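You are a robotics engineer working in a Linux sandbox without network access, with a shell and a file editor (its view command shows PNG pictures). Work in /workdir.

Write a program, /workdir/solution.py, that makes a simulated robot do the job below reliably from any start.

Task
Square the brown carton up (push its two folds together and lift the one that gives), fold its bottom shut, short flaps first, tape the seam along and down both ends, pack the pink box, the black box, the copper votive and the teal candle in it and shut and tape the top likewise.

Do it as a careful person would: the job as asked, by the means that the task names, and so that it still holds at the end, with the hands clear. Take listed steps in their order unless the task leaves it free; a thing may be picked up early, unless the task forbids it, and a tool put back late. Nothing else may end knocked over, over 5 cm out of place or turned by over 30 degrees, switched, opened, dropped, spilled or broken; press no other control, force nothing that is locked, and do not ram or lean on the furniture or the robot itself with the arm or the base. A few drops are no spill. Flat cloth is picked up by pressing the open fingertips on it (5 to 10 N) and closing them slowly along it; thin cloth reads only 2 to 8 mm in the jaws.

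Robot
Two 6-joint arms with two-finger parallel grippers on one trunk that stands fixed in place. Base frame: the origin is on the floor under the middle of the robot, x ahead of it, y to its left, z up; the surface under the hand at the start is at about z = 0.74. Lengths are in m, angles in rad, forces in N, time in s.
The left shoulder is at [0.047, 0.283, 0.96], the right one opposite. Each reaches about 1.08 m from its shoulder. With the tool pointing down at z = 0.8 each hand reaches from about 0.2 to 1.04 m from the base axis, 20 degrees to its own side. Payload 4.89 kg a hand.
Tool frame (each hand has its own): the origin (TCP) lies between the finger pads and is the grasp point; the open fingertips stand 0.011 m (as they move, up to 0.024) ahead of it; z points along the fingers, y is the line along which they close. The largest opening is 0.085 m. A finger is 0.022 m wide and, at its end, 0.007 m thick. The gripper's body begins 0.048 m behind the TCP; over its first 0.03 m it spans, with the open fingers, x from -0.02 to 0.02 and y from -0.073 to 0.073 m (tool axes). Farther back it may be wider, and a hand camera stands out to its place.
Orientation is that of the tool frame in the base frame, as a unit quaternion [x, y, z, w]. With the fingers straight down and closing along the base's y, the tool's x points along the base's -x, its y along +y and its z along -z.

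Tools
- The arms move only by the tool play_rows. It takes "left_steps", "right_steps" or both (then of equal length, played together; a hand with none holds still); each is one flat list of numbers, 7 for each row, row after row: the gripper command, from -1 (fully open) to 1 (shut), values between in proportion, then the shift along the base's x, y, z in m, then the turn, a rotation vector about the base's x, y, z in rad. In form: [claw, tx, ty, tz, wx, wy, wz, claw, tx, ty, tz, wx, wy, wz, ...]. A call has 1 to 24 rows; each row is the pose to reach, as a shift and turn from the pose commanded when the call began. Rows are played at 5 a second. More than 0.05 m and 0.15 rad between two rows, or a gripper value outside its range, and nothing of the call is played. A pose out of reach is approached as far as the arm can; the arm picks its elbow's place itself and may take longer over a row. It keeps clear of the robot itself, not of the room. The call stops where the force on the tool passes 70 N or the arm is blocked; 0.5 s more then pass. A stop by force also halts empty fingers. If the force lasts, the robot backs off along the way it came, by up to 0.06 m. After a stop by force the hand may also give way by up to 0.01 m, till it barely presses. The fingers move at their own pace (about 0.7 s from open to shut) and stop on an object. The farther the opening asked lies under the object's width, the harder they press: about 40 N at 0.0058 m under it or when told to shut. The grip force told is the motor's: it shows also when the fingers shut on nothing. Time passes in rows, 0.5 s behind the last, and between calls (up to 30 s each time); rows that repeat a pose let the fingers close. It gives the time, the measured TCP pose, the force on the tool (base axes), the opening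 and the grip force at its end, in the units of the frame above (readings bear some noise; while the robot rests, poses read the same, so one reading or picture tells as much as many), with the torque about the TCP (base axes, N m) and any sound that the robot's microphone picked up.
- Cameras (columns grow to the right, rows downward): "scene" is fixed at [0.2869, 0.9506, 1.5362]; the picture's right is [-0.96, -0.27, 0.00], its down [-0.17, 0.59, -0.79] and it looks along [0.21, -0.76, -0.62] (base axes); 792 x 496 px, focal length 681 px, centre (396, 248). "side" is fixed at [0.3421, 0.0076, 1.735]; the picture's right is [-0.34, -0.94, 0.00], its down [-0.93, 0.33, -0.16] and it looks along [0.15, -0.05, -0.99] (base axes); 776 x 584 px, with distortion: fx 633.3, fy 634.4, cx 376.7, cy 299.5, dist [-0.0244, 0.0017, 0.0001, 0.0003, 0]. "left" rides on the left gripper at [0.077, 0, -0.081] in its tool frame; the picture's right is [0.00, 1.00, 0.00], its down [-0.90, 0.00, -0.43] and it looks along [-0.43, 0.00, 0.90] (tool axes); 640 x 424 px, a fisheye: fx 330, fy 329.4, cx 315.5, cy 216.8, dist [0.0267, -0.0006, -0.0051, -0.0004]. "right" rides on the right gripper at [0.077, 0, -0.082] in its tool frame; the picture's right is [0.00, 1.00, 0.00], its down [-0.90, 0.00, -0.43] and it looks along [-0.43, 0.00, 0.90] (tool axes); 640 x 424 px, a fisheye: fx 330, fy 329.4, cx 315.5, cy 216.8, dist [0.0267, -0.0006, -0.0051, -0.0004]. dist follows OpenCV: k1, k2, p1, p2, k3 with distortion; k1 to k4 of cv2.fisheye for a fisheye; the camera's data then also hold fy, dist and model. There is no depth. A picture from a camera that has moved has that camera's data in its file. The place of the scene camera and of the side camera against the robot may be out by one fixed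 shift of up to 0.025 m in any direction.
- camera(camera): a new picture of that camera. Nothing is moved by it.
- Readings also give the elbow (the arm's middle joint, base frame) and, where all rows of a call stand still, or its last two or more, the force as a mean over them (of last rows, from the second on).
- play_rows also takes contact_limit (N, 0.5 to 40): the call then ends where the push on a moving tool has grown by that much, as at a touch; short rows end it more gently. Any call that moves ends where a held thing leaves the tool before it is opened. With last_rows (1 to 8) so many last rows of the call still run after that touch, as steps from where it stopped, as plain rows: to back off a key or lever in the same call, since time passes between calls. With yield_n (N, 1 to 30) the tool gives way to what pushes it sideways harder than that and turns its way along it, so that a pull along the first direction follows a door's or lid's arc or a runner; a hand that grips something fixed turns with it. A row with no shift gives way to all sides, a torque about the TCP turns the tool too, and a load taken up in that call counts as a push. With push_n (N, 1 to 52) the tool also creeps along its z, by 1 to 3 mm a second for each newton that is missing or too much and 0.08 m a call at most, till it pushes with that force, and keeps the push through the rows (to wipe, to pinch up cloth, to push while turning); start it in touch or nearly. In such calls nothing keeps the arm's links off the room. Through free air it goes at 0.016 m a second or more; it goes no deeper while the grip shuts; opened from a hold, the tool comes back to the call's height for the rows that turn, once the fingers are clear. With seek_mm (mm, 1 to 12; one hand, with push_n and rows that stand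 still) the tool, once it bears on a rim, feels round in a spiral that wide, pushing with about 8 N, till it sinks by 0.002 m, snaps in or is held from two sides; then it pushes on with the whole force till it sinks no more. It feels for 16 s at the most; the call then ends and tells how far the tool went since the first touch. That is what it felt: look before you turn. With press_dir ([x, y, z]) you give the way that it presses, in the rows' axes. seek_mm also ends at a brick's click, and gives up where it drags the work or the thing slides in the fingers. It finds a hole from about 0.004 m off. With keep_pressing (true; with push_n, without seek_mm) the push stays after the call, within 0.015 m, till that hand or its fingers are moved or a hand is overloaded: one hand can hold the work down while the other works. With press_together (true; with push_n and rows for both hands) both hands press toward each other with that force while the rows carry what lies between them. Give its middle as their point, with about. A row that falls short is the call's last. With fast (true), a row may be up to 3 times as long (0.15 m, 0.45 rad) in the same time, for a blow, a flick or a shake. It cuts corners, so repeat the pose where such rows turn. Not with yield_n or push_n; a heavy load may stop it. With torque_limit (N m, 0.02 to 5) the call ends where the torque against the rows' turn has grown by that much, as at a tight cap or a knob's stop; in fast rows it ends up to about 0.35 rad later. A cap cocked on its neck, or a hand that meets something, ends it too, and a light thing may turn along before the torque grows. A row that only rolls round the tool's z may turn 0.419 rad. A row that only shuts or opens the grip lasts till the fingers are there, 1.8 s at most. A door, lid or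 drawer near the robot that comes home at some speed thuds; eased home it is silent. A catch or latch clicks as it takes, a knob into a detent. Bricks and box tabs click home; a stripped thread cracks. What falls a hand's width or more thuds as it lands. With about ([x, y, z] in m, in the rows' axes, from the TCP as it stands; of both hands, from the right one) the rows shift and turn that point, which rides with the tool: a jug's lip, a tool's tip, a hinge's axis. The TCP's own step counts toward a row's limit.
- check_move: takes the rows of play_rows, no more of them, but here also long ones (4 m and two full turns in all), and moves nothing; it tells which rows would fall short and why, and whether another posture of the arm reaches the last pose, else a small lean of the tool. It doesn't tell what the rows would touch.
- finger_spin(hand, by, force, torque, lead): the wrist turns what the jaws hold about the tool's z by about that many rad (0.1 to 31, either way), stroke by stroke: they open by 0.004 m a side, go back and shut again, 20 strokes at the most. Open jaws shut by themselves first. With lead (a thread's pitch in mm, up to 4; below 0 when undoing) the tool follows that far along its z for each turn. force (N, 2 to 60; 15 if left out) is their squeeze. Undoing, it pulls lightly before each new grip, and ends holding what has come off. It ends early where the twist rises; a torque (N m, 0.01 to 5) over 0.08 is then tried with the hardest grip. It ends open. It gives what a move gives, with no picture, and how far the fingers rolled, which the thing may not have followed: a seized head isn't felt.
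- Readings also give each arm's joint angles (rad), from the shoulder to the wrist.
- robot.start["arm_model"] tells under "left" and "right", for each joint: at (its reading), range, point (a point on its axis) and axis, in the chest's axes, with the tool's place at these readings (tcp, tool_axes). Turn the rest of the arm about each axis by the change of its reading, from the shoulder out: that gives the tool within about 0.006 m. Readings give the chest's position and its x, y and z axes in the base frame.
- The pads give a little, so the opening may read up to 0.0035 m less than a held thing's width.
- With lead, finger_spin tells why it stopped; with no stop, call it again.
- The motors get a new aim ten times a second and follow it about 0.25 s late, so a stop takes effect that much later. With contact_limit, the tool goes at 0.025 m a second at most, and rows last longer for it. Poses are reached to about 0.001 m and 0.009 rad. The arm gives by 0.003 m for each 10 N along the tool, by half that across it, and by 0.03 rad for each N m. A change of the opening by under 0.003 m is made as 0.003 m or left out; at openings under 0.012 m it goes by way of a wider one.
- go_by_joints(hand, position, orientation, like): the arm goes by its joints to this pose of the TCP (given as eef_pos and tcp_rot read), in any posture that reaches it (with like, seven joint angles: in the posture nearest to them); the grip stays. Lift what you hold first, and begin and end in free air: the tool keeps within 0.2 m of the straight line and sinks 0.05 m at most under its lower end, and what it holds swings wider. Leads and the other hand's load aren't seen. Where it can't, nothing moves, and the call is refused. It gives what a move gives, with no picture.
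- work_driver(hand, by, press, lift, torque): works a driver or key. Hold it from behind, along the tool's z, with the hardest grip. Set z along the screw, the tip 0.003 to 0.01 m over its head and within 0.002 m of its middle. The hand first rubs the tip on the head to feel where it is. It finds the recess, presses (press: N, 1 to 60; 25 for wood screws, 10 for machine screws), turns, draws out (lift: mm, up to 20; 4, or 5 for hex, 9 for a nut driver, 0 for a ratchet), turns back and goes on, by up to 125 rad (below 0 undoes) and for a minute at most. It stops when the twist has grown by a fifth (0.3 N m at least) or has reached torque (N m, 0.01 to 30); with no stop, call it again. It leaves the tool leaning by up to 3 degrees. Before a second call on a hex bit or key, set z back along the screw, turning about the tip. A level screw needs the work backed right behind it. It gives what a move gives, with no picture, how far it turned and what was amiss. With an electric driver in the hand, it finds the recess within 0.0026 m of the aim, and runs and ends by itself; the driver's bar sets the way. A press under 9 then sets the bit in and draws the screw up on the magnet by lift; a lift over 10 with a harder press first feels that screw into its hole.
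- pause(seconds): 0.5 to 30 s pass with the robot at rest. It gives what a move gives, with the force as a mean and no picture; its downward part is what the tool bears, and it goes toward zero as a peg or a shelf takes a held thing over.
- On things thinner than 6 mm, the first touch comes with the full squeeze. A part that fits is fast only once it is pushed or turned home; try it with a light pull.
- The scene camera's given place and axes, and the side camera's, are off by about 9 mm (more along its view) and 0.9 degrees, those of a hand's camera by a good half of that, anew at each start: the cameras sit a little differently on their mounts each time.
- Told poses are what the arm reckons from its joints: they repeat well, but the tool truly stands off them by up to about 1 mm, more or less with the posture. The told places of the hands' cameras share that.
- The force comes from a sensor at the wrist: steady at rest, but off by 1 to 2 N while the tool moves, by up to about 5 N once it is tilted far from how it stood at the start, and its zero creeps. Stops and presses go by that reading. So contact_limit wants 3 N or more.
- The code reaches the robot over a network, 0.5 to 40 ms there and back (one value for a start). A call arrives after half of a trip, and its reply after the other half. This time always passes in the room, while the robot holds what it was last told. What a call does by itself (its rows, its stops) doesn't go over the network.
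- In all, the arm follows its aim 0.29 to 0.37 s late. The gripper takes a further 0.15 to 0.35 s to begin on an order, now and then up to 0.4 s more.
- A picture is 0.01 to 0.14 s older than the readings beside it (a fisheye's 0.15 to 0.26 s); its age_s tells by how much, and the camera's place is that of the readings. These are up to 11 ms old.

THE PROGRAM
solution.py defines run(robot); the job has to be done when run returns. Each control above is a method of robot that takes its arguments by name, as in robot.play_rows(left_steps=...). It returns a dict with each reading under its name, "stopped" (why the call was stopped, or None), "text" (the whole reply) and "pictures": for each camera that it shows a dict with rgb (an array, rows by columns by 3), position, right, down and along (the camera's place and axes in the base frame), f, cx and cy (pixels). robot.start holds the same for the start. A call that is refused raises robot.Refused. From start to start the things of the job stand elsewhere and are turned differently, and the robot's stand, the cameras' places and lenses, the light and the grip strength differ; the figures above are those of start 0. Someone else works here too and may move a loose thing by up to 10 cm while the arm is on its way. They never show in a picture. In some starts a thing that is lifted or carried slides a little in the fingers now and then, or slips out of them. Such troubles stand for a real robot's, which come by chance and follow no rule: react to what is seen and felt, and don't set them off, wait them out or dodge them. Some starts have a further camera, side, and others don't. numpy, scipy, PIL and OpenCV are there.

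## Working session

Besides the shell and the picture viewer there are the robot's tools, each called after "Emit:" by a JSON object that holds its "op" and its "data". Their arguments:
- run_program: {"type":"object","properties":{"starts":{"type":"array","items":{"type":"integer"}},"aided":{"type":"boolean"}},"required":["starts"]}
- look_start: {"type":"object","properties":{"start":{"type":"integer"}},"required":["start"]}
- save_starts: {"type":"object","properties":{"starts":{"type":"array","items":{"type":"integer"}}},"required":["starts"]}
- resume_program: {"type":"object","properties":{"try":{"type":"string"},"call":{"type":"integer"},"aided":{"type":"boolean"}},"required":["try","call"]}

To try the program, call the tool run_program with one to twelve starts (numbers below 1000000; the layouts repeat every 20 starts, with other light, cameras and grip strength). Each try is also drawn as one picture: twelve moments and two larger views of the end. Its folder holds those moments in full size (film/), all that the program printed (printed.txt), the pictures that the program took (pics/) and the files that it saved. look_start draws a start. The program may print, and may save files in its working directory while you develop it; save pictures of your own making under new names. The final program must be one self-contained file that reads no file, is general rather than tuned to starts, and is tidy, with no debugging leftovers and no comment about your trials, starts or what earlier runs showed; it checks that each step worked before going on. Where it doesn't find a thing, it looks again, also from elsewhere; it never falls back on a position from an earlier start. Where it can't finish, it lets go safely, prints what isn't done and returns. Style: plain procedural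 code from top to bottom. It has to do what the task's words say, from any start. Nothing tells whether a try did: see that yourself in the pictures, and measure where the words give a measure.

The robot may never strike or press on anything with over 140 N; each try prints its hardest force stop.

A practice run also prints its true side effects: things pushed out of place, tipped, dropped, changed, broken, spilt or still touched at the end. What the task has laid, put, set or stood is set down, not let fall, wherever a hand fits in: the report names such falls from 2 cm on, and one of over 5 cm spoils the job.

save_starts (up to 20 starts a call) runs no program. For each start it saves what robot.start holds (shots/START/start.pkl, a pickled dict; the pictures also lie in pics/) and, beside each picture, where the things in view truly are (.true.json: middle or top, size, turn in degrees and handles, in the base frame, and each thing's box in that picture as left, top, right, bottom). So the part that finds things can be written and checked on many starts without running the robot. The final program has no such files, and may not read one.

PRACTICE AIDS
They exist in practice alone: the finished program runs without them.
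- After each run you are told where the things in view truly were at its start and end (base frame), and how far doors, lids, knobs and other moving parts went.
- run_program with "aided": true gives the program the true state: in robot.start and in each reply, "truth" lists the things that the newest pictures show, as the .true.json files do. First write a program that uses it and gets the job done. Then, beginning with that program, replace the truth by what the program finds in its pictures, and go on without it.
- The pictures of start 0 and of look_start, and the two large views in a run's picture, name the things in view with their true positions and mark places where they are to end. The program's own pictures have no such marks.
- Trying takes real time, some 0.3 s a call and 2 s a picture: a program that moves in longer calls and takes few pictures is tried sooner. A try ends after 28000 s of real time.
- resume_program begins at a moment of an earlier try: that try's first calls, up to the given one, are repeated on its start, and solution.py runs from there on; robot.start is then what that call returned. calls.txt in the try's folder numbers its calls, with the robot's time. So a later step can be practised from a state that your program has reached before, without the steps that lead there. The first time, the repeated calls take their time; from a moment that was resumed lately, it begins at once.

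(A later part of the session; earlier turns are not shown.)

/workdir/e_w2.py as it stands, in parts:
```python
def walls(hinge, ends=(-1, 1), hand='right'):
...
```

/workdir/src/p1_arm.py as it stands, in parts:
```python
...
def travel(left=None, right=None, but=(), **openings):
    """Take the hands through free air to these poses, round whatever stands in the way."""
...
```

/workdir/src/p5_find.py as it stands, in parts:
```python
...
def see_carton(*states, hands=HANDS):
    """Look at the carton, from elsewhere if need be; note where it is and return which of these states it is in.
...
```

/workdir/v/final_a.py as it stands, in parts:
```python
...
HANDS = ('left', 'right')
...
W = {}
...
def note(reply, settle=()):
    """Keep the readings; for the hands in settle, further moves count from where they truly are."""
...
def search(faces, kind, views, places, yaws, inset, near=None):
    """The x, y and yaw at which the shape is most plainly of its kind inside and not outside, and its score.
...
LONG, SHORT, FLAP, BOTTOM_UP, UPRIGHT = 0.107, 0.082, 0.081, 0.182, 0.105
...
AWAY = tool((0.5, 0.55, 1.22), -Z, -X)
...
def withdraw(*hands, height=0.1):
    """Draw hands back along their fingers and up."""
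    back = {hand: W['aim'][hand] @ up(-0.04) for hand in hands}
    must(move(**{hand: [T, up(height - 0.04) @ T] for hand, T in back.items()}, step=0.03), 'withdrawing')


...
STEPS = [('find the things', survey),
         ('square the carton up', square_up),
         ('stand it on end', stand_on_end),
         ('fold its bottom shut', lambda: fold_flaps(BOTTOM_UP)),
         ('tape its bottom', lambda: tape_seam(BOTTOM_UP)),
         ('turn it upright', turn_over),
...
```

```bash
cd /workdir && (sed -n '1,/^def checked/p' e_w2.py | head -n -1; cat <<'E'
def peek():
    note(W['robot'].start, HANDS)
    W['grip'].update(left=0.06, right=0)
    withdraw('right')
    see_carton('bottom shut')
    travel(left=AWAY)
    walls(BOTTOM_UP)
    raise SystemExit


STEPS[4] = ('peek', peek)
E
) > e_p.py; EXP=e_p.py ./mk 4 062_start304 4
cat > t_f.py <<'E'
import glob,re,sys
for d in sorted(sum([glob.glob('runs/%s_start*'%a) for a in sys.argv[1:]],[])):
    L=open(d+'/log.txt').read().split('\n'); o=[]
    for i,l in enumerate(L):
        m=re.search(r' wall (0\.\d+) (\S+) (\S+)',l)
        if m and 'near, top' in L[i+3]:
            g=re.search(r' o(\d+)(g\d+)',L[i+2]); j=next(k for k in range(i+4,i+12) if 'snap' in L[k] or k==i+11)
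            o.append('t%s F%.0f %s+%d o%s%s c%d'%(m[2],float(m[3]),L[i+1].split()[3],L[i+2].count('rip'),g[1],g[2],j-i-3))
    if o: print(d[5:].replace('_start','/'),' | '.join(o))
E
python3 t_f.py 055 056 060 061 062
```

```text
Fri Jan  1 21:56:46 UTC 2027
resume 062_start304 call ['69', '159.9', 's', 'play_rows']
055/108 t11 F3 1+0 o28g20 c1 | t11 F4 1+1 o27g21 c1 | t11 F4 1+2 o27g20 c1
055/114 t3.5 F7 1+1 o22g37 c2 | t5.5 F7 1+2 o23g37 c1
055/119 t3.5 F7 1+1 o22g41 c2 | t3.5 F6 1+2 o22g40 c2
055/129 t5.5 F8 2+1 o22g41 c2 | t2 F6 1+2 o22g42 c1
055/131 t11 F4 1+1 o28g22 c8 | t11 F4 1+1 o28g22 c1 | t11 F4 1+2 o27g22 c1
055/132 t11 F6 1+1 o27g24 c1 | t11 F5 1+2 o27g24 c1
055/133 t3.5 F8 1+1 o22g41 c2 | t3.5 F7 1+2 o22g39 c2
055/140 t11 F4 1+1 o27g22 c1 | t11 F4 1+2 o27g22 c1
056/115 t3.5 F6 1+1 o23g39 c2 | t3.5 F7 1+2 o23g39 c1
056/119 t3.5 F8 1+1 o22g41 c2 | t3.5 F7 1+2 o22g41 c1
056/131 t11 F4 1+1 o27g22 c1
056/141 t5.5 F7 1+1 o23g34 c2 | t5.5 F7 1+2 o23g34 c1
056/142 t11 F4 1+1 o27g25 c1 | t11 F6 1+2 o27g24 c1
056/143 t11 F4 1+1 o27g26 c1 | t11 F6 1+2 o27g26 c1
056/146 t11 F6 1+1 o26g28 c1 | t11 F6 1+2 o26g30 c1
056/150 t3.5 F7 1+1 o22g32 c2 | t11 F7 1+2 o26g32 c1
060/139 t3.5 F7 2+1 o22g39 c2
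061/200 t11 F6 1+1 o26g28 c1 | t11 F7 1+2 o26g28 c1
061/203 t5.5 F6 1+1 o23g31 c2 | t5.5 F6 1+2 o24g31 c1
061/205 t5.5 F7 1+1 o24g31 c1 | t3.5 F6 1+2 o23g32 c1
061/207 t5.5 F7 1+1 o23g39 c2 | t3.5 F7 1+2 o22g39 c1
061/208 t11 F6 1+1 o26g25 c1 | t8 F7 1+2 o25g26 c1
061/209 t3.5 F6 1+1 o22g40 c2 | t2 F6 1+2 o22g39 c1
061/211 t3.5 F6 1+1 o23g33 c2 | t3.5 F7 1+2 o22g33 c1
061/213 t3.5 F7 1+1 o22g40 c2 | t3.5 F7 1+2 o22g40 c1
061/216 t11 F5 1+1 o26g24 c1 | t11 F5 1+2 o26g23 c1
061/218 t5.5 F7 2+0 o22g32 c2 | t5.5 F7 2+1 o22g32 c2 | t8 F7 1+2 o24g33 c1
062/301 t11 F3 1+1 o27g22 c1 | t11 F3 1+2 o27g22 c1
062/302 t3.5 F7 1+1 o22g42 c2 | t3.5 F7 1+2 o22g42 c1
062/304 t5.5 F9 2+0 o22g38 c2 | t11 F0 2+1 o26g39 c8 | t5.5 F7 2+0 o22g39 c2 | t5.5 F10 2+0 o22g38 c2
062/306 t11 F6 1+1 o26g27 c1 | t8 F6 1+2 o25g27 c1
062/310 t11 F4 1+1 o27g21 c1 | t11 F4 1+2 o27g22 c1
062/312 t11 F4 1+1 o27g22 c1 | t11 F4 1+2 o27g23 c1
062/314 t2 F6 1+1 o22g44 c2
062/315 t3.5 F8 1+1 o22g35 c2 | t3.5 F7 1+2 o22g34 c1
062/317 t8 F6 1+1 o25g28 c1 | t8 F6 1+2 o25g27 c1
062/319 t11 F5 1+1 o27g26 c1 | t11 F5 1+2 o27g25 c1
```

Emit:
{"op": "resume_program", "data": {"try": "062_start304", "call": 130, "aided": true}}

```text
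start 304: the program ran to its end; ended at 292 s after 11 calls; force stops 0; side effects: none; picture: runs/064_start304/film.png
truly, at the start (base frame, m): pink box middle [0.253, -0.196, 0.763], turned -48.0 degrees; brown carton inside top [0.307, 0.123, 0.823], turned -63.0 degrees; black box middle [0.567, -0.193, 0.757], turned -139.0 degrees; copper votive middle [0.433, -0.25, 0.771], turned -37.0 degrees; teal candle middle [0.347, -0.245, 0.773], turned 101.0 degrees; video lamp switch middle [0.65, -0.502, 1.033], slid to 0.008 (shut 0.0, open 0.008); red tape gun middle [0.436, 0.416, 0.769], turned 11.0 degrees; brown carton left top flap middle [0.413, 0.205, 0.748], turned to 0.0 degrees (shut 90.0, open 0.0); brown carton front top flap middle [0.428, 0.185, 0.742], turned to 0.0 degrees (shut 90.0, open 0.0); carton leaflet middle [0.743, 0.009, 0.873], turned -91.0 degrees; brown carton back top flap middle [0.501, 0.042, 0.751], turned to 0.0 degrees (shut 90.0, open 0.0); brown carton left wall middle [0.335, 0.166, 0.748], turned to 2.0 degrees (shut 90.0, open 0.0); brown carton right top flap middle [0.509, 0.018, 0.745], turned to -0.0 degrees (shut 90.0, open 0.0); video lamp middle [0.591, -0.6, 0.513], turned 90.0 degrees
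truly, at the end (base frame, m): brown carton middle [0.408, 0.066, 0.871], turned -154.0 degrees; pink box middle [0.253, -0.196, 0.763], turned -48.0 degrees; brown carton inside top [0.444, -0.008, 0.916], turned -154.0 degrees; black box middle [0.567, -0.193, 0.757], turned -139.0 degrees; copper votive middle [0.433, -0.25, 0.771], turned -37.0 degrees; teal candle middle [0.347, -0.245, 0.773], turned 101.0 degrees; brown carton left bottom flap middle [0.5, 0.021, 0.918], turned to 89.9 degrees (shut 90.0, open 0.0); brown carton left wall middle [0.537, 0.038, 0.871], turned to 87.7 degrees (shut 90.0, open 0.0); brown carton front bottom flap middle [0.426, 0.029, 0.922], turned to 90.2 degrees (shut 90.0, open 0.0); brown carton back bottom flap middle [0.457, -0.047, 0.922], turned to 90.2 degrees (shut 90.0, open 0.0); brown carton left top flap middle [0.537, 0.038, 0.784], turned to -0.0 degrees (shut 90.0, open 0.0); brown carton back wall middle [0.475, -0.084, 0.871], turned to 92.3 degrees (shut 90.0, open 0.0); brown carton right bottom flap middle [0.383, -0.04, 0.918], turned to 89.9 degrees (shut 90.0, open 0.0); carton leaflet middle [0.743, 0.009, 0.873], turned -91.0 degrees; brown carton back top flap middle [0.475, -0.084, 0.78], turned to 0.5 degrees (shut 90.0, open 0.0); brown carton front top flap middle [0.408, 0.065, 0.78], turned to 0.3 degrees (shut 90.0, open 0.0)
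truly, parts that move: video lamp switch slides from 0 (shut) to 8 (open) mm: 8 at the start, 8 to 8 on the way, 8 at the end; brown carton left top flap turns from 90 (shut) to 0 (open) degrees: 0 at the start, 0 to 0 on the way, -0 at the end; brown carton front top flap turns from 90 (shut) to 0 (open) degrees: 0 at the start, 0 to 2.8 on the way, 0.3 at the end; brown carton back top flap turns from 90 (shut) to 0 (open) degrees: 0 at the start, -1.8 to 1.9 on the way, 0.5 at the end; brown carton left wall turns from 90 (shut) to 0 (open) degrees: 2 at the start, 2 to 135 on the way, 87.7 at the end; brown carton right top flap turns from 90 (shut) to 0 (open) degrees: -0 at the start, -0 to -0 on the way, 0 at the end; brown carton right wall turns from 90 (shut) to 0 (open) degrees: 2 at the start, 2 to 135 on the way, 87.7 at the end; brown carton back wall turns from 90 (shut) to 0 (open) degrees: 178 at the start, 45 to 178 on the way, 92.3 at the end
FAILED 4 peek SystemExit() t=292
```

```bash
cd /workdir && ls && wc -l src/*.py && ls runs 2>/dev/null | tail -5
```

```text
__pycache__
a_cm.py
a_cm2.py
a_cm3.py
a_cm4.py
a_cm5.py
b_c.py
b_f.py
cam.py
dev.py
e1.py
e2.py
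e3.py
e_a.py
e_cm.py
e_cm2.py
e_d.py
e_g.py
e_p.py
e_t.py
e_w.py
e_w2.py
e_walls.py
e_x.py
e_y.py
e_z.py
ed.py
ed1.py
ev
flaps.py
fmt.py
gf.py
gun.py
kin.py
last.py
lay.py
leaf.py
lg
lib.py
mk
mont.py
mv.py
mv2.py
off.py
par
pics
plan_pic.py
pp2.py
pp3.py
rect.py
rect2.py
rect3.py
rect4.py
rect5.py
rg.py
runs
shots
sl.py
solution.py
src
src_061
start0
sub.py
summ.py
t1.py
t10.py
t11.py
t2.py
t3.py
t3b.py
t3c.py
t4.py
t5.py
t6.py
t7.py
t8.py
t9.py
t_b.py
t_c.py
t_c2.py
t_f.py
t_g.py
t_h.py
t_m.py
t_r.py
t_r2.py
t_s.py
t_turn.py
t_u.py
t_v.py
tl
v
w1.py
w2.py
   196 src/p0_base.py
   203 src/p1_arm.py
   110 src/p2_see.py
   253 src/p3_fit.py
   172 src/p4_moves.py
   214 src/p5_find.py
   285 src/p6_plan.py
   563 src/p7_job.py
    40 src/p9_run.py
    79 src/x_dev.py
  2115 total
062_start315
062_start317
062_start319
063_start304
064_start304
```

```bash
cd /workdir && cat src/p0_base.py src/p4_moves.py
```

```text
"""Set up a flat carton, tape its bottom, pack four goods in it and tape its top, with two arms."""
import itertools

import cv2
import numpy as np
from scipy.ndimage import uniform_filter
from scipy.optimize import least_squares
from scipy.spatial import ConvexHull
from scipy.spatial.transform import Rotation

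X, Y, Z = np.eye(3)
HANDS = ('left', 'right')
SIDE = {'left': 1, 'right': -1}
WIDE = 0.085
TABLE = 0.74

# What the program knows: the last readings, what it has commanded, and where things are.
W = {}


class Stuck(Exception):
    """A step did not work and cannot be made good."""


# ---------------------------------------------------------------- poses

inv = np.linalg.inv
norm = np.linalg.norm


def vec(*values):
    return np.array(values[0] if len(values) == 1 else values, float)


def unit(v):
    return vec(v) / np.maximum(norm(v, axis=-1, keepdims=True), 1e-12)


def sin(degrees):
    return np.sin(np.radians(degrees))


def cos(degrees):
    return np.cos(np.radians(degrees))


def pose(place, axes=np.eye(3)):
    T = np.eye(4)
    T[:3, :3], T[:3, 3] = axes, place
    return T


def shift(*way):
    return pose(vec(*way))


def up(height):
    return shift(0, 0, height)


def turn(axis, degrees, point=(0, 0, 0)):
    R = Rotation.from_rotvec(unit(axis) * np.radians(degrees)).as_matrix()
    return pose(vec(point) - R @ vec(point), R)


def flat_pose(x, y, yaw):
    """A frame on the table top."""
    return shift(x, y, TABLE) @ turn(Z, yaw)


def heading(T):
    return np.degrees(np.arctan2(T[1, 0], T[0, 0]))


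def wrap(degrees, period=360):
    return (degrees + period / 2) % period - period / 2


def apply(T, points):
    return vec(points) @ T[:3, :3].T + T[:3, 3]


def tool(place, z, x):
    z = unit(z)
    x = unit(x - z * (x @ z))
    return pose(place, np.c_[x, np.cross(z, x), z])


def tip_ahead(opening):
    """How far the fingertips stand ahead of the TCP."""
    return np.sqrt(0.057 ** 2 - (opening / 2 - 0.005) ** 2) - 0.0325


def tip(place, z, x, opening=0.0):
    """The tool pose that has the middle between the fingertips at this place."""
    return tool(vec(place) - unit(z) * tip_ahead(opening), z, x)


def lean(degrees, toward):
    """The way the fingers point when the hand leans over from the vertical."""
    return -Z * cos(degrees) - unit(toward) * sin(degrees)


def between(T0, T1):
    return T1[:3, 3] - T0[:3, 3], Rotation.from_matrix(T1[:3, :3] @ T0[:3, :3].T).as_rotvec()


def blend(T0, T1, share):
    way, spin = between(T0, T1)
    return pose(T0[:3, 3] + share * way, Rotation.from_rotvec(share * spin).as_matrix() @ T0[:3, :3])


# ---------------------------------------------------------------- talking to the robot

def note(reply, settle=()):
    """Keep the readings; for the hands in settle, further moves count from where they truly are."""
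    if 'left_eef_pos' in reply:
        W['reply'] = {key: value for key, value in reply.items() if key != 'pictures'}
        for hand in HANDS:
            W['at'][hand] = pose(reply[hand + '_eef_pos'], Rotation.from_quat(reply[hand + '_tcp_rot']).as_matrix())
            if hand in settle:
                W['aim'][hand] = W['at'][hand]


def force(hand):
    return vec(W['reply'][hand + '_contact_force'])


def opening(hand):
    return W['reply'][hand + '_opening']


def grip_force(hand):
    return W['reply'][hand + '_finger_force']


def gripping(hand):
    return grip_force(hand) > 2 and opening(hand) > 0.0008


def heard(sound):
    return ' '.join(W['heard']).count(sound)


def play(rows, **options):
    """Play one pose a row for each hand given. Returns why the robot stopped, or None."""
    total = len(next(iter(rows.values())))
    done = 0
    while done < total:
        count = int(np.ceil((total - done) / np.ceil((total - done) / 24)))
        steps = {}
        for hand, poses in rows.items():
            claw = float(np.clip(1 - 2 * W['grip'][hand] / WIDE, -1, 1))
            steps[hand + '_steps'] = [float(value) for T in poses[done:done + count]
                                      for value in (claw, *np.concatenate(between(W['aim'][hand], T)))]
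        reply = W['robot'].play_rows(**steps, **options)
        done += count
        W['aim'].update({hand: poses[done - 1] for hand, poses in rows.items()})
        stop = reply['stopped'] or ('out of reach' if 'hand out of reach' in reply['text'] else None)
        note(reply, HANDS if reply['stopped'] else rows if stop else ())
        W['heard'] += [line for line in reply['text'].split('\n') if line.startswith('heard')]
        for hand in W['load']:
            W['lost'] = W['at'][hand] if gripping(hand) or stop else W['lost']
        if stop and 'held thing left' in stop and all(gripping(hand) for hand in W['load'] if hand in stop.split(':')[0]):
            row = done - count + int(stop.split()[3]) - 1
            return move(**{hand: poses[row:] for hand, poses in rows.items()}, step=0.049, **options)
        if stop:
            return stop
    return None


def move(left=None, right=None, step=0.04, hold=0, **options):
    """Go straight from pose to pose, both hands in step. Returns why the robot stopped, or None."""
    paths = {hand: [path] if np.ndim(path) == 2 else list(path)
             for hand, path in zip(HANDS, (left, right)) if path is not None}
    length = max(map(len, paths.values()))
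    paths = {hand: [W['aim'][hand]] + path + path[-1:] * (length - len(path)) for hand, path in paths.items()}
    rows = {hand: [] for hand in paths}
    for i in range(length):
        legs = [between(path[i], path[i + 1]) for path in paths.values()]
        count = int(max(max(norm(way) / step, norm(spin) / 0.145) for way, spin in legs) - 1e-6) + 1
        for hand, path in paths.items():
            rows[hand] += [blend(path[i], path[i + 1], (k + 1) / count) for k in range(count)]
    return play({hand: poses + poses[-1:] * hold for hand, poses in rows.items()}, **options)


def must(stop, doing):
    if stop:
        raise Stuck('%s: %s' % (doing, stop))


def grip(hold=3, **openings):
    W['grip'].update(openings)
    return move(**{hand: W['aim'][hand] for hand in openings}, hold=hold)


# ---------------------------------------------------------------- the hands' paths, in the carton's own frame
# x runs along the seam, y to the left and z up from the table. A path is a list of (left, right) tool poses.

AWAY = tool((0.5, 0.55, 1.22), -Z, -X)
ROLLER, HUB = vec(0.1415, -0.0505, 0), vec(0.03, 0.005, 0.056)
GUN_LEAN, GUN_SAG = 25, 41
GUN_BALLS = vec([(0.1415, -0.0505, z, 0.016) for z in (-0.015, 0.015)] + [(0.1, -0.03, 0, 0.03), (0.038, 0.009, 0, 0.06)]
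                + [(x, -0.018, 0, 0.017) for x in (-0.145, -0.12, -0.095)])
GUN_BALLS[:, 2] += 0.029
SPOTS = {'pink box': (0.036, 0.029, 0.028, 4), 'black box': (-0.036, -0.031, 0.025, 4),
         'copper votive': (0.038, -0.048, 0.026, 10), 'teal candle': (-0.038, 0.046, 0.024, 10)}


def touching(point, normal, z, x, gap=0.0):
    """The pose in which the shut fingertips, or with a gap the one on the normal's side, touch a face at this point."""
    axes = tool(point, z, x)[:3, :3]
    thick = 0.0035 if gap else 0.007
    return tip(point + normal * (0.011 * abs(normal @ axes[:, 0]) + thick * abs(normal @ axes[:, 1])), z, x, gap)


def on_flap(out, hinge, bend, radius, face=1):
    """A point on the outer (or inner) face of the flap on that side, and the face's normal."""
    half, height = (LONG, hinge - 0.0035) if out[0] else (SHORT, hinge)
    normal = face * (out * cos(bend) + Z * sin(bend))
    return out * (half - radius * sin(bend)) + Z * (height + radius * cos(bend)) + 0.0018 * normal, normal


def slide_pair(height):
    """Both hands, shut, over the flat carton's walls."""
    return [tip((0, side * 0.1, height), lean(10, side * Y), -X) for side in (1, -1)]


def at_fold(side, y, z, tilt):
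    return tool((0, y, z), lean(tilt, side * Y), Y) @ shift(side * 0.011, 0, -tip_ahead(0.05))


def squaring_pair(angle, squeeze):
    """Both hands at the flat carton's folds when its short walls stand at this angle, pushed together by so much."""
    left = vec(0.185 - 0.16 * (1 - cos(min(angle, 90))), 0.0033)
    foot = left - (0.21, 0)
    right = foot + 0.16 * vec(-cos(angle), sin(angle))
    inward = squeeze * unit(left - right)
    sink = np.interp(angle, (30, 45), (0, 0.015))
    right += sink * (vec(sin(6), -1) if angle < 84 else vec(cos(angle), -sin(angle)))
    return [at_fold(1, left[0] - inward[0], left[1], np.interp(angle, (45, 100), (6, 30))), at_fold(-1, *(right + inward), 6)]


def pressing_path():
    """The right hand goes from the raised fold over the top wall, and down with it."""
    return [at_fold(-1, y, z, 6) for y, z in ((-0.135, 0.148), (-0.1, 0.146), (-0.06, 0.13), (-0.046, 0.112))]


def pinch_pair(slant, back=0.0, shear=0):
    """Both hands on the short bottom flaps of the sleeve, or so far short of them."""
    aside = -(0.015 + back * cos(slant)) * np.tan(np.radians(shear))
    return [tool((side * LONG + aside, 0, 0.2435), (0, cos(slant), -sin(slant)), Z) @ up(-back) for side in (1, -1)]


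def carry_frames(start, end, middle, height):
    """Frames that lift the carton, turn it about its middle with that at this height, and set it down."""
    first, last = start @ shift(middle), end @ shift(middle)
    high = [up(TABLE + height - T[2, 3]) @ T for T in (first, last)]
    return [T @ shift(-vec(middle)) for T in [first] + [blend(*high, k) for k in np.linspace(0, 1, 9)] + [last]]


def upend_frames(lying, standing):
    return carry_frames(lying @ LYING, standing, (0, 0, 0.1315), 0.185)


def short_flaps_path(hinge, splay):
    """Both hands, shut, fold the short flaps against each other."""
    path = [[shift(0, 0.03, 0) @ touching(*on_flap(side * X, hinge, bend, radius), lean(tilt, side * X), Y)
             for side, tilt in ((1, min(30 + 0.3 * bend, 42)), (-1, 30))]
            for bend, radius in ((0, 0.061), (12, 0.061), (25, 0.061), (40, 0.061), (58, 0.056), (76, 0.049), (90, 0.042))]
    outside = [shift(side * (0.012 + FLAP * sin(splay)), 0, 0) @ T for side, T in zip((1, -1), path[0])]
    return [[up(0.05) @ T for T in outside], outside] + path


def straddle_path(hinge):
    """The open right hand folds the near flap again and comes down on both short flaps."""
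    return [shift(0.046, -0.018, 0) @ touching(*on_flap(-X, hinge, bend, 0.061), lean(7, -Y), Y, WIDE)
            for bend in (15, 30, 45, 60, 75, 94)]


def left_flap_path(hinge, splay):
    path = [shift(-0.045, 0, 0) @ touching(*on_flap(Y, hinge, bend, radius), lean(45, Y), Y)
            for bend, radius in ((0, 0.065), (15, 0.065), (30, 0.065), (45, 0.063), (60, 0.058), (75, 0.052), (90, 0.046))]
    outside = shift(0, 0.012 + FLAP * sin(splay), -0.005) @ path[0]
    return [shift(0, 0.01, 0.045) @ outside, outside] + path


def right_flap_path(hinge, splay):
    """The half-open right hand folds the right flap and comes down on both long flaps."""
    path = [shift(0.06, 0.0335, 0) @ touching(*on_flap(-Y, hinge, bend, 0.0485), lean(20, X), -X, 0.06)
            for bend in range(0, 91, 15)]
    outside = shift(0, -0.012 - FLAP * sin(splay), 0) @ path[0]
    return [up(0.06) @ outside, outside] + path


def side_hold(hinge):
    return tip((-0.02, -0.062, hinge), lean(42, (-0.35, -1, 0)), vec(-1, 0.35, 0))


def gun_grip(slant):
    """The left hand on the gun's handle, in the frame of the gun as it lies."""
    return tool((-0.052, -0.018, 0.029), lean(slant, -X), -X)


def taping_pose(hinge, x, z, pitch, twist=0):
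    """The left hand when the gun's roller is at x and so far over the hinges, with the gun pitched head forward.

    The hand is pitched on by twist about its grip, which presses the roller on an end wall."""
    axes = np.c_[(sin(pitch), 0, -cos(pitch)), (-cos(pitch), 0, -sin(pitch)), Y]
    hand = pose(vec(x, 0, hinge + z) - axes @ (ROLLER + 0.029 * Z), axes) @ gun_grip(GUN_LEAN)
    return turn(Y, -twist, hand[:3, 3]) @ hand


def truing_pose(hinge, gap):
    """The left hand when the side of the gun's head is at this distance from the carton's left wall."""
    return shift(0, SHORT + 0.031 + gap, 0) @ taping_pose(hinge, 0.01, -0.03, -5)


def gun_load(*slants):
    return np.concatenate([carried(inv(gun_grip(slant)), GUN_BALLS) for slant in slants])


def squeeze_pair(frame, point, gap, spread):
    """Both hands' fingertips at this distance from the long walls, either side of a point of the carton."""
    middle = apply(frame, point)
    return [tip(middle + side * (SHORT + 0.0018 + gap) * Y, (0.707 * cos(spread), -side * sin(spread), -0.707 * cos(spread)),
                side * Y * (1 if spread < 40 else -1), 0.06) @ shift(0.011 if spread < 40 else -0.011, 0, 0) for side in (1, -1)]


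# The taped carton's frame as it stands bottom up, lies on its end and stands upright, and where it is squeezed.
TUMBLES = [np.eye(4), shift(-0.093, 0, 0.1088) @ turn(Y, 90), shift(0, 0, 0.186) @ turn(Y, 180)]
SQUEEZED = [(0, 0, 0.13), (0, 0, 0.12)]


def tumble_path(k, start, end, spread, gap):
    """Both hands' poses through the k-th quarter turn, from carton frame start to end, and the carton's frames."""
    frames = carry_frames(start @ TUMBLES[k], end @ TUMBLES[k + 1], (0, 0, 0.093), 0.165)
    grips = [inv(TUMBLES[k]) @ T for T in squeeze_pair(TUMBLES[k], SQUEEZED[k], gap, spread)]
    return [[frame @ T for T in grips] for frame in frames], frames


def splay_path(out):
    """Both hands, shut, bend two opposite top flaps outward."""
    aside = np.cross(Z, out) * (0.02 if out[0] else -0.03)
    path = [[shift(side * aside) @ touching(*on_flap(side * out, UPRIGHT, bend, 0.066, -1), lean(12, side * out), side * out)
             for side in (1, -1)] for bend in (0, -12, -24, -36, -48)]
    inside = [shift(-side * 0.012 * out) @ T for side, T in zip((1, -1), path[0])]
    return [[up(0.045) @ T for T in inside], inside] + path


def good_grip(name):
    """The right hand on a good, in the good's frame; it leans toward its camera, which is on the good's +x side."""
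    _, _, width, height = GOODS[name]
    return tip((0, 0, height - SPOTS[name][2]), lean(SPOTS[name][3], X), X, width)


def packed_pose(name):
    x, y = SPOTS[name][:2]
    return shift(x, y, 0.0075) @ turn(Z, -90 * np.sign(y))


def box_balls(x, y, z0, z1):
    """Small balls over the faces of a box."""
    cells = vec(list(itertools.product(range(5), range(4), range(5))))
    cells = cells[((cells == 0) | (cells == (4, 3, 4))).any(1)]
    return np.c_[cells / (4, 3, 4) * (2 * x, 2 * y, z1 - z0) + (-x, -y, z0), np.full(len(cells), 0.004)]
```

```bash
cd /workdir && cat src/p7_job.py | sed -n 1,330p
```

```text
# ---------------------------------------------------------------- feeling the way

NOTHING = np.zeros((0, 4))


def both(frame, path):
    """The left and the right hand's poses along a path of pairs in this frame."""
    return [[frame @ pair[i] for pair in path] for i in (0, 1)]


def nudged(hand, way):
    return shift(way) @ W['aim'][hand]


def bear(hand, way, wanted, tare, most=0.008, stiffness=2500):
    """Move a hand along way till it presses with about the wanted force. Returns how far that was."""
    gone = 0
    for _ in range(9):
        lack = wanted - (tare - force(hand)) @ way
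        step = np.clip(np.clip(lack / stiffness, -0.003, 5 / stiffness), -most - gone, most - gone)
        if -2.5 < lack < 0.8 or abs(step) < 0.0003:
            break
        must(move(**{hand: nudged(hand, step * way)}, hold=2), 'pressing')
        gone += step
    return gone


def withdraw(*hands, height=0.1):
    """Draw hands back along their fingers and up."""
    back = {hand: W['aim'][hand] @ up(-0.04) for hand in hands}
    must(move(**{hand: [T, up(height - 0.04) @ T] for hand, T in back.items()}, step=0.03), 'withdrawing')


def bring(hand, goal, name):
    """Take what a hand holds up to the goal's height and then there. Returns whether the hand still holds it."""
    try:
        rise = goal[2, 3] - W['aim'][hand][2, 3]
        if rise > 0.02 and name in GOODS:
            must(move(**{hand: nudged(hand, rise * Z)}, step=0.025), 'lifting the ' + name)
        if gripping(hand):
            travel(**{'left': AWAY, hand: goal}, but=[name])
    except Stuck:
        if gripping(hand):
            raise
    return gripping(hand)


# ---------------------------------------------------------------- the goods

def short_of(hand, T):
    return norm(W['at'][hand][:3, 3] - T[:3, 3])


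def pick_up(name, odd=False):
    """Lift a good with the right hand. Returns False if the hand has no room for that."""
    _, length, width, _ = GOODS[name]
    for _ in range(6):
        frame, hold, free = choose_grasp(name, odd)
        trace('grasp', name, frame, hold[:3, 3], free)
        if free < 0.002:
            return False
        before = W['things'][name]
        travel(left=AWAY, right=up(0.09) @ frame @ hold, right_gap=width + 0.014)
        if not still_there(name):
            continue
        now = W['things'][name]
        frame = shift(now[:3, 3] - before[:3, 3]) @ turn(Z, wrap(heading(now) - heading(before), 180), before[:3, 3]) @ frame
        hand = frame @ hold
        move(right=up(0.055) @ hand, hold=1)
        if not move(right=hand, contact_limit=7) or short_of('right', hand) < 0.004:
            grip(right=width - 0.003)
            if grip_force('right') < (4.5 if length else 10):
                grip(right=width - 0.006)
            if gripping('right'):
                lower = good_shape(name)[0] * (1, 1, 0.2)
                W['load']['right'] = carried(inv(hold), np.c_[lower, np.full(len(lower), 0.012)])
                W['held'] = name, frame, hold
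                if not move(right=up(0.12) @ hand, step=0.02, hold=1) and gripping('right'):
                    return True
                del W['load']['right']
        grip(right=width + 0.014)
        must(move(right=up(0.12) @ hand), 'leaving the ' + name)
    raise Stuck('the %s could not be picked up' % name)


def put_down(target=None, height=0.1):
    """Take the held good to that height over the target (or over where it stood) and set it down.

    Returns 'down', 'lost', or 'blocked' if it is still held."""
    name, home, hold = W['held']
    hand = (home if target is None else target) @ hold
    if bring('right', up(height) @ hand, name):
        move(right=up(-0.008) @ hand, contact_limit=5)
        trace('set down', W['at']['right'][2, 3] - hand[2, 3])
        if gripping('right') and short_of('right', hand) > 0.02:
            must(move(right=up(height) @ hand, step=0.02), 'lifting the ' + name)
            return 'blocked'
    there = gripping('right') or short_of('right', hand) < 0.02
    del W['load']['right']
    grip(right=GOODS[name][2] + 0.008)
    back = W['aim']['right'] @ up(-0.04)
    must(move(right=[back, up(max(0, hand[2, 3] + height - back[2, 3])) @ back], step=0.025, hold=2), 'leaving the ' + name)
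    return 'down' if there else 'lost'


def nearest_good(name):
    others = [other for other in GOODS if other != name and other in W['blocks']]
    if not others:
        raise Stuck('no room to grip the ' + name)
    return min(others, key=lambda other: norm(W['things'][other][:3, 3] - W['things'][name][:3, 3]))


def set_aside(name, spot=None):
    """Move a good out of the way, to this spot or to any. Returns False if there is no room for that."""
    for _ in range(4):
        spot = choose_parking(name) if spot is None else spot
        trace('parking', name, spot)
        if spot is None or not pick_up(name, True):
            return False
        result = put_down(spot)
        if result == 'down':
            place_thing(name, spot)
            return True
        if result == 'blocked':
            put_down()
        look_over_goods()
        spot = None
    raise Stuck('the %s could not be put aside' % name)


def clear_station(upending):
    for _ in range(3):
        if all(set_aside(name, spot) for name, spot in plan_clearing(upending)[0]):
            return


def look_over_goods():
    for name in GOODS:
        if name in W['blocks']:
            find_again(name)


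# ---------------------------------------------------------------- squaring the carton up

def make_room():
    """Choose where to work, and move the goods that are in the way there. Returns where to square the carton up."""
    for _ in range(4):
        place, moves = plan_work()
        trace('station', W['station'], W['spread'], 'place', place, [name for name, _ in moves])
        stuck = next((name for name, spot in moves if not set_aside(name, spot)), None)
        if stuck is None:
            return place
        if not set_aside(nearest_good(stuck)):
            break
    raise Stuck('the goods could not be moved out of the way')


def slide_flat(place):
    """Press on the flat carton with both hands and slide it there."""
    travel(*[W['things']['flat'] @ T for T in slide_pair(0.07)], left_gap=0, right_gap=0)
    if not still_there('flat'):
        return False
    flat = W['things']['flat']
    must(move(*both(flat, [slide_pair(0.03)]), hold=2), 'coming down on the carton')
    tares = {hand: force(hand) for hand in HANDS}
    must(move(*both(flat, [slide_pair(0.009)]), step=0.008, hold=2), 'pressing on the carton')
    for hand in HANDS:
        bear(hand, -Z, 7, tares[hand], 0.005)
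    pressing = [inv(flat) @ W['aim'][hand] for hand in HANDS]
    must(move(*[[blend(flat, place, share) @ T for share in np.linspace(0.2, 1, 5)] for T in pressing], step=0.008, hold=1),
         'sliding the carton')
    place_thing('flat', place)
    must(move(*both(place, [slide_pair(0.07)]), step=0.02), 'leaving the carton')
    return True


def bend_walls(flat):
    """Raise the flat carton's upper fold, and press its walls over as far as they go, so that they spring back to square.

    Returns False if the folds were missed."""
    def arc(angles, squeezes):
        return both(flat, [squaring_pair(*at) for at in zip(angles, squeezes)])

    across = flat[:3, 1]
    must(move(*arc([2], [-0.005]), step=0.02, hold=2), 'going to the folds')
    tare = force('left')
    must(move(*arc([2], [0.0088]), step=0.003, hold=1), 'pushing the folds together')
    must(move(*arc([5, 8, 11, 14], [0.0088] * 4), step=0.015, hold=2), 'lifting the fold')
    if (force('left') - tare) @ across < 10:
        return False
    angles = np.arange(18, 101, 4.1)
    must(move(*arc(angles, np.interp(angles, (14, 30, 45), (0.0088, 0.0007, 0))), step=0.015, hold=1), 'raising the fold')
    away = nudged('left', 0.04 * across)
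    must(move(left=[away, shift(0.08 * across + 0.15 * Z) @ away]), 'leaving the fold')
    pressing = [flat @ T for T in pressing_path()]
    must(move(right=pressing, step=0.012, hold=19), 'bending the walls over')
    must(move(right=[pressing[2], up(0.005) @ pressing[1], up(0.025) @ pressing[0]], step=0.02), 'letting the walls spring back')
    return True


def square_up():
    """Make room, bring the flat carton to its place, and open it to a sleeve that lies on a long wall."""
    place = make_room()
    for _ in range(7):
        flat = W['things']['flat']
        if norm(flat[:3, 3] - place[:3, 3]) > 0.008 or abs(heading(flat) - heading(place)) > 2.5:
            if not slide_flat(place):
                place = make_room()
                continue
        travel(*[W['things']['flat'] @ up(0.06) @ T for T in squaring_pair(2, -0.005)], left_gap=0.05, right_gap=0.05)
        if not still_there('flat'):
            place = make_room()
            continue
        flat = W['things']['flat']
        if norm(flat[:3, 3] - place[:3, 3]) > 0.008 or abs(heading(flat) - heading(place)) > 2.5:
            continue
        bent = bend_walls(flat)
        if bent:
            place_carton('lying', flat @ SQUARED)
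        must(move(**{hand: nudged(hand, 0.01 * SIDE[hand] * flat[:3, 1] + 0.07 * Z) for hand in HANDS}), 'leaving the folds')
        if bent and see_carton('lying'):
            return
        find_again('flat')
    raise Stuck('the carton did not square up')


# ---------------------------------------------------------------- turning the carton

def carry_carton(path):
    """Both hands take the carton along a path of pairs, and back if they are stopped. Returns whether they got there."""
    W['load'] = dict.fromkeys(HANDS, NOTHING)
    stop = move(*zip(*path[1:-1]), step=0.022) or move(*path[-1], step=0.012, hold=2)
    if stop and 'held thing left' not in stop:
        reached = np.argmin([norm(pair[0] - W['aim']['left']) for pair in path])
        if reached < len(path) - 1:
            move(*zip(*path[reached::-1]), step=0.015)
    W['load'] = {}
    return not stop


def stand_on_end():
    """Take the sleeve by its short bottom flaps and stand it at the station, bottom up."""
    for _ in range(5):
        clear_station(True)
        lying = W['things']['carton']
        slant = best_upending(lying, W['station'], obstacles('carton'))[2]
        frames = upend_frames(lying, up(0.001) @ W['station'])
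        travel(*[frames[0] @ T for T in pinch_pair(slant, 0.065, W['shear'])], left_gap=0.046, right_gap=0.046)
        pinch = [frames[0] @ T for T in pinch_pair(slant, 0, W['shear'])]
        if not move(*pinch, contact_limit=8) or max(map(short_of, HANDS, pinch)) < 0.01:
            grip(left=0, right=0)
            grips = [inv(frames[0]) @ W['aim'][hand] for hand in HANDS]
            if min(map(opening, HANDS)) > 0.0008 and carry_carton([[frame @ T for T in grips] for frame in frames]):
                place_carton('sleeve', W['station'])
        grip(left=0.03, right=0.03)
        must(move(*[W['aim'][hand] @ up(-0.07) for hand in HANDS], step=0.025), 'leaving the flaps')
        state = see_carton('sleeve', 'lying')
        if state == 'sleeve':
            return clear_station(False)
        if state is None:
            break
    raise Stuck('the carton could not be stood on end')


def turn_over():
    """Squeeze the carton between both hands and turn it upright, in two quarter turns."""
    states = ('bottom shut', 'on end', 'open')
    k = 0
    for _ in range(6):
        start = W['things']['carton']
        hover, near, tight = (tumble_path(k, start, up(0.001) @ W['station'], W['spread'], gap)[0]
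                              for gap in (0.03, 0.012, -0.002))
        travel(*[up(0.06) @ T for T in hover[0]], left_gap=0.06, right_gap=0.06)
        must(move(*near[0], step=0.02, hold=2), 'going to the walls')
        must(move(*tight[0], step=0.005, hold=2), 'squeezing the walls')
        if carry_carton(tight):
            place_carton(states[k + 1], W['station'])
        across = unit(W['aim']['left'][:3, 3] - W['aim']['right'][:3, 3])
        must(move(*[[nudged(hand, SIDE[hand] * out * across + height * Z)
                     for out, height in ((0.01, 0), (0.03, 0), (0.05, 0.08))] for hand in HANDS],
                  step=0.02), 'leaving the walls')
        state = see_carton(states[k + 1], states[k])
        if state is None:
            break
        k = states.index(state)
        if k == 2:
            return
    raise Stuck('the carton could not be turned over')


# ---------------------------------------------------------------- shutting and taping

def fold_flaps(hinge):
    """Fold the short flaps, then the long ones; the right hand ends holding all of them down."""
    frame = W['things']['carton']
    splay = max(0, -W['bends'].min())
    short, left, right = short_flaps_path(hinge, splay), left_flap_path(hinge, splay), right_flap_path(hinge, splay)
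    straddle = [frame @ T for T in straddle_path(hinge)]
    travel(*[frame @ T for T in short[0]], left_gap=0, right_gap=0)
    must(move(*both(frame, short[1:2]), step=0.025), 'going to the short flaps')
    must(move(*both(frame, short[2:]), step=0.01, hold=2), 'folding the short flaps')
    must(move(right=[frame @ short[i][1] for i in (-3, -5)], step=0.02), 'leaving the near flap')
    W['grip']['right'] = WIDE
    must(move(right=[up(0.02) @ W['aim']['right'], up(0.02) @ straddle[0], straddle[0]], step=0.02, hold=2),
         'opening over the near flap')
    must(move(right=straddle[1:], step=0.01, hold=2), 'holding the short flaps')
    must(move(left=nudged('left', 0.04 * frame[:3, 0] + 0.07 * Z)), 'leaving the far flap')
    travel(left=frame @ left[0])
    must(move(left=frame @ left[1], step=0.025, hold=2), 'going to the left flap')
    tare = force('left')
    must(move(left=[frame @ T for T in left[2:] + [up(-0.006) @ left[-1]]], step=0.01, hold=2), 'folding the left flap')
    must(move(right=nudged('right', 0.11 * Z), step=0.03, hold=2), 'leaving the short flaps')
    bear('left', -Z, 20, tare)
    travel(right=frame @ right[0], right_gap=0.06)
    must(move(right=frame @ right[1], step=0.025, hold=2), 'going to the right flap')
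    W['tare'] = force('right')
    must(move(right=[frame @ T for T in right[2:] + [up(-0.006) @ right[-1]]], step=0.01, hold=2), 'folding the right flap')
    must(move(left=nudged('left', 0.05 * frame[:3, 1] + 0.08 * Z), step=0.03, hold=2), 'leaving the left flap')
    state = 'bottom shut' if hinge == BOTTOM_UP else 'top shut'
    place_carton(state, frame)
    if not see_carton(state, hands=['left']):
        raise Stuck('the flaps are not shut')


def holds_gun():
    return gripping('left') and 0.015 < opening('left') < 0.035


def drag_gun():
    """Press on the gun where it lies too near something to be gripped, and draw it away."""
```

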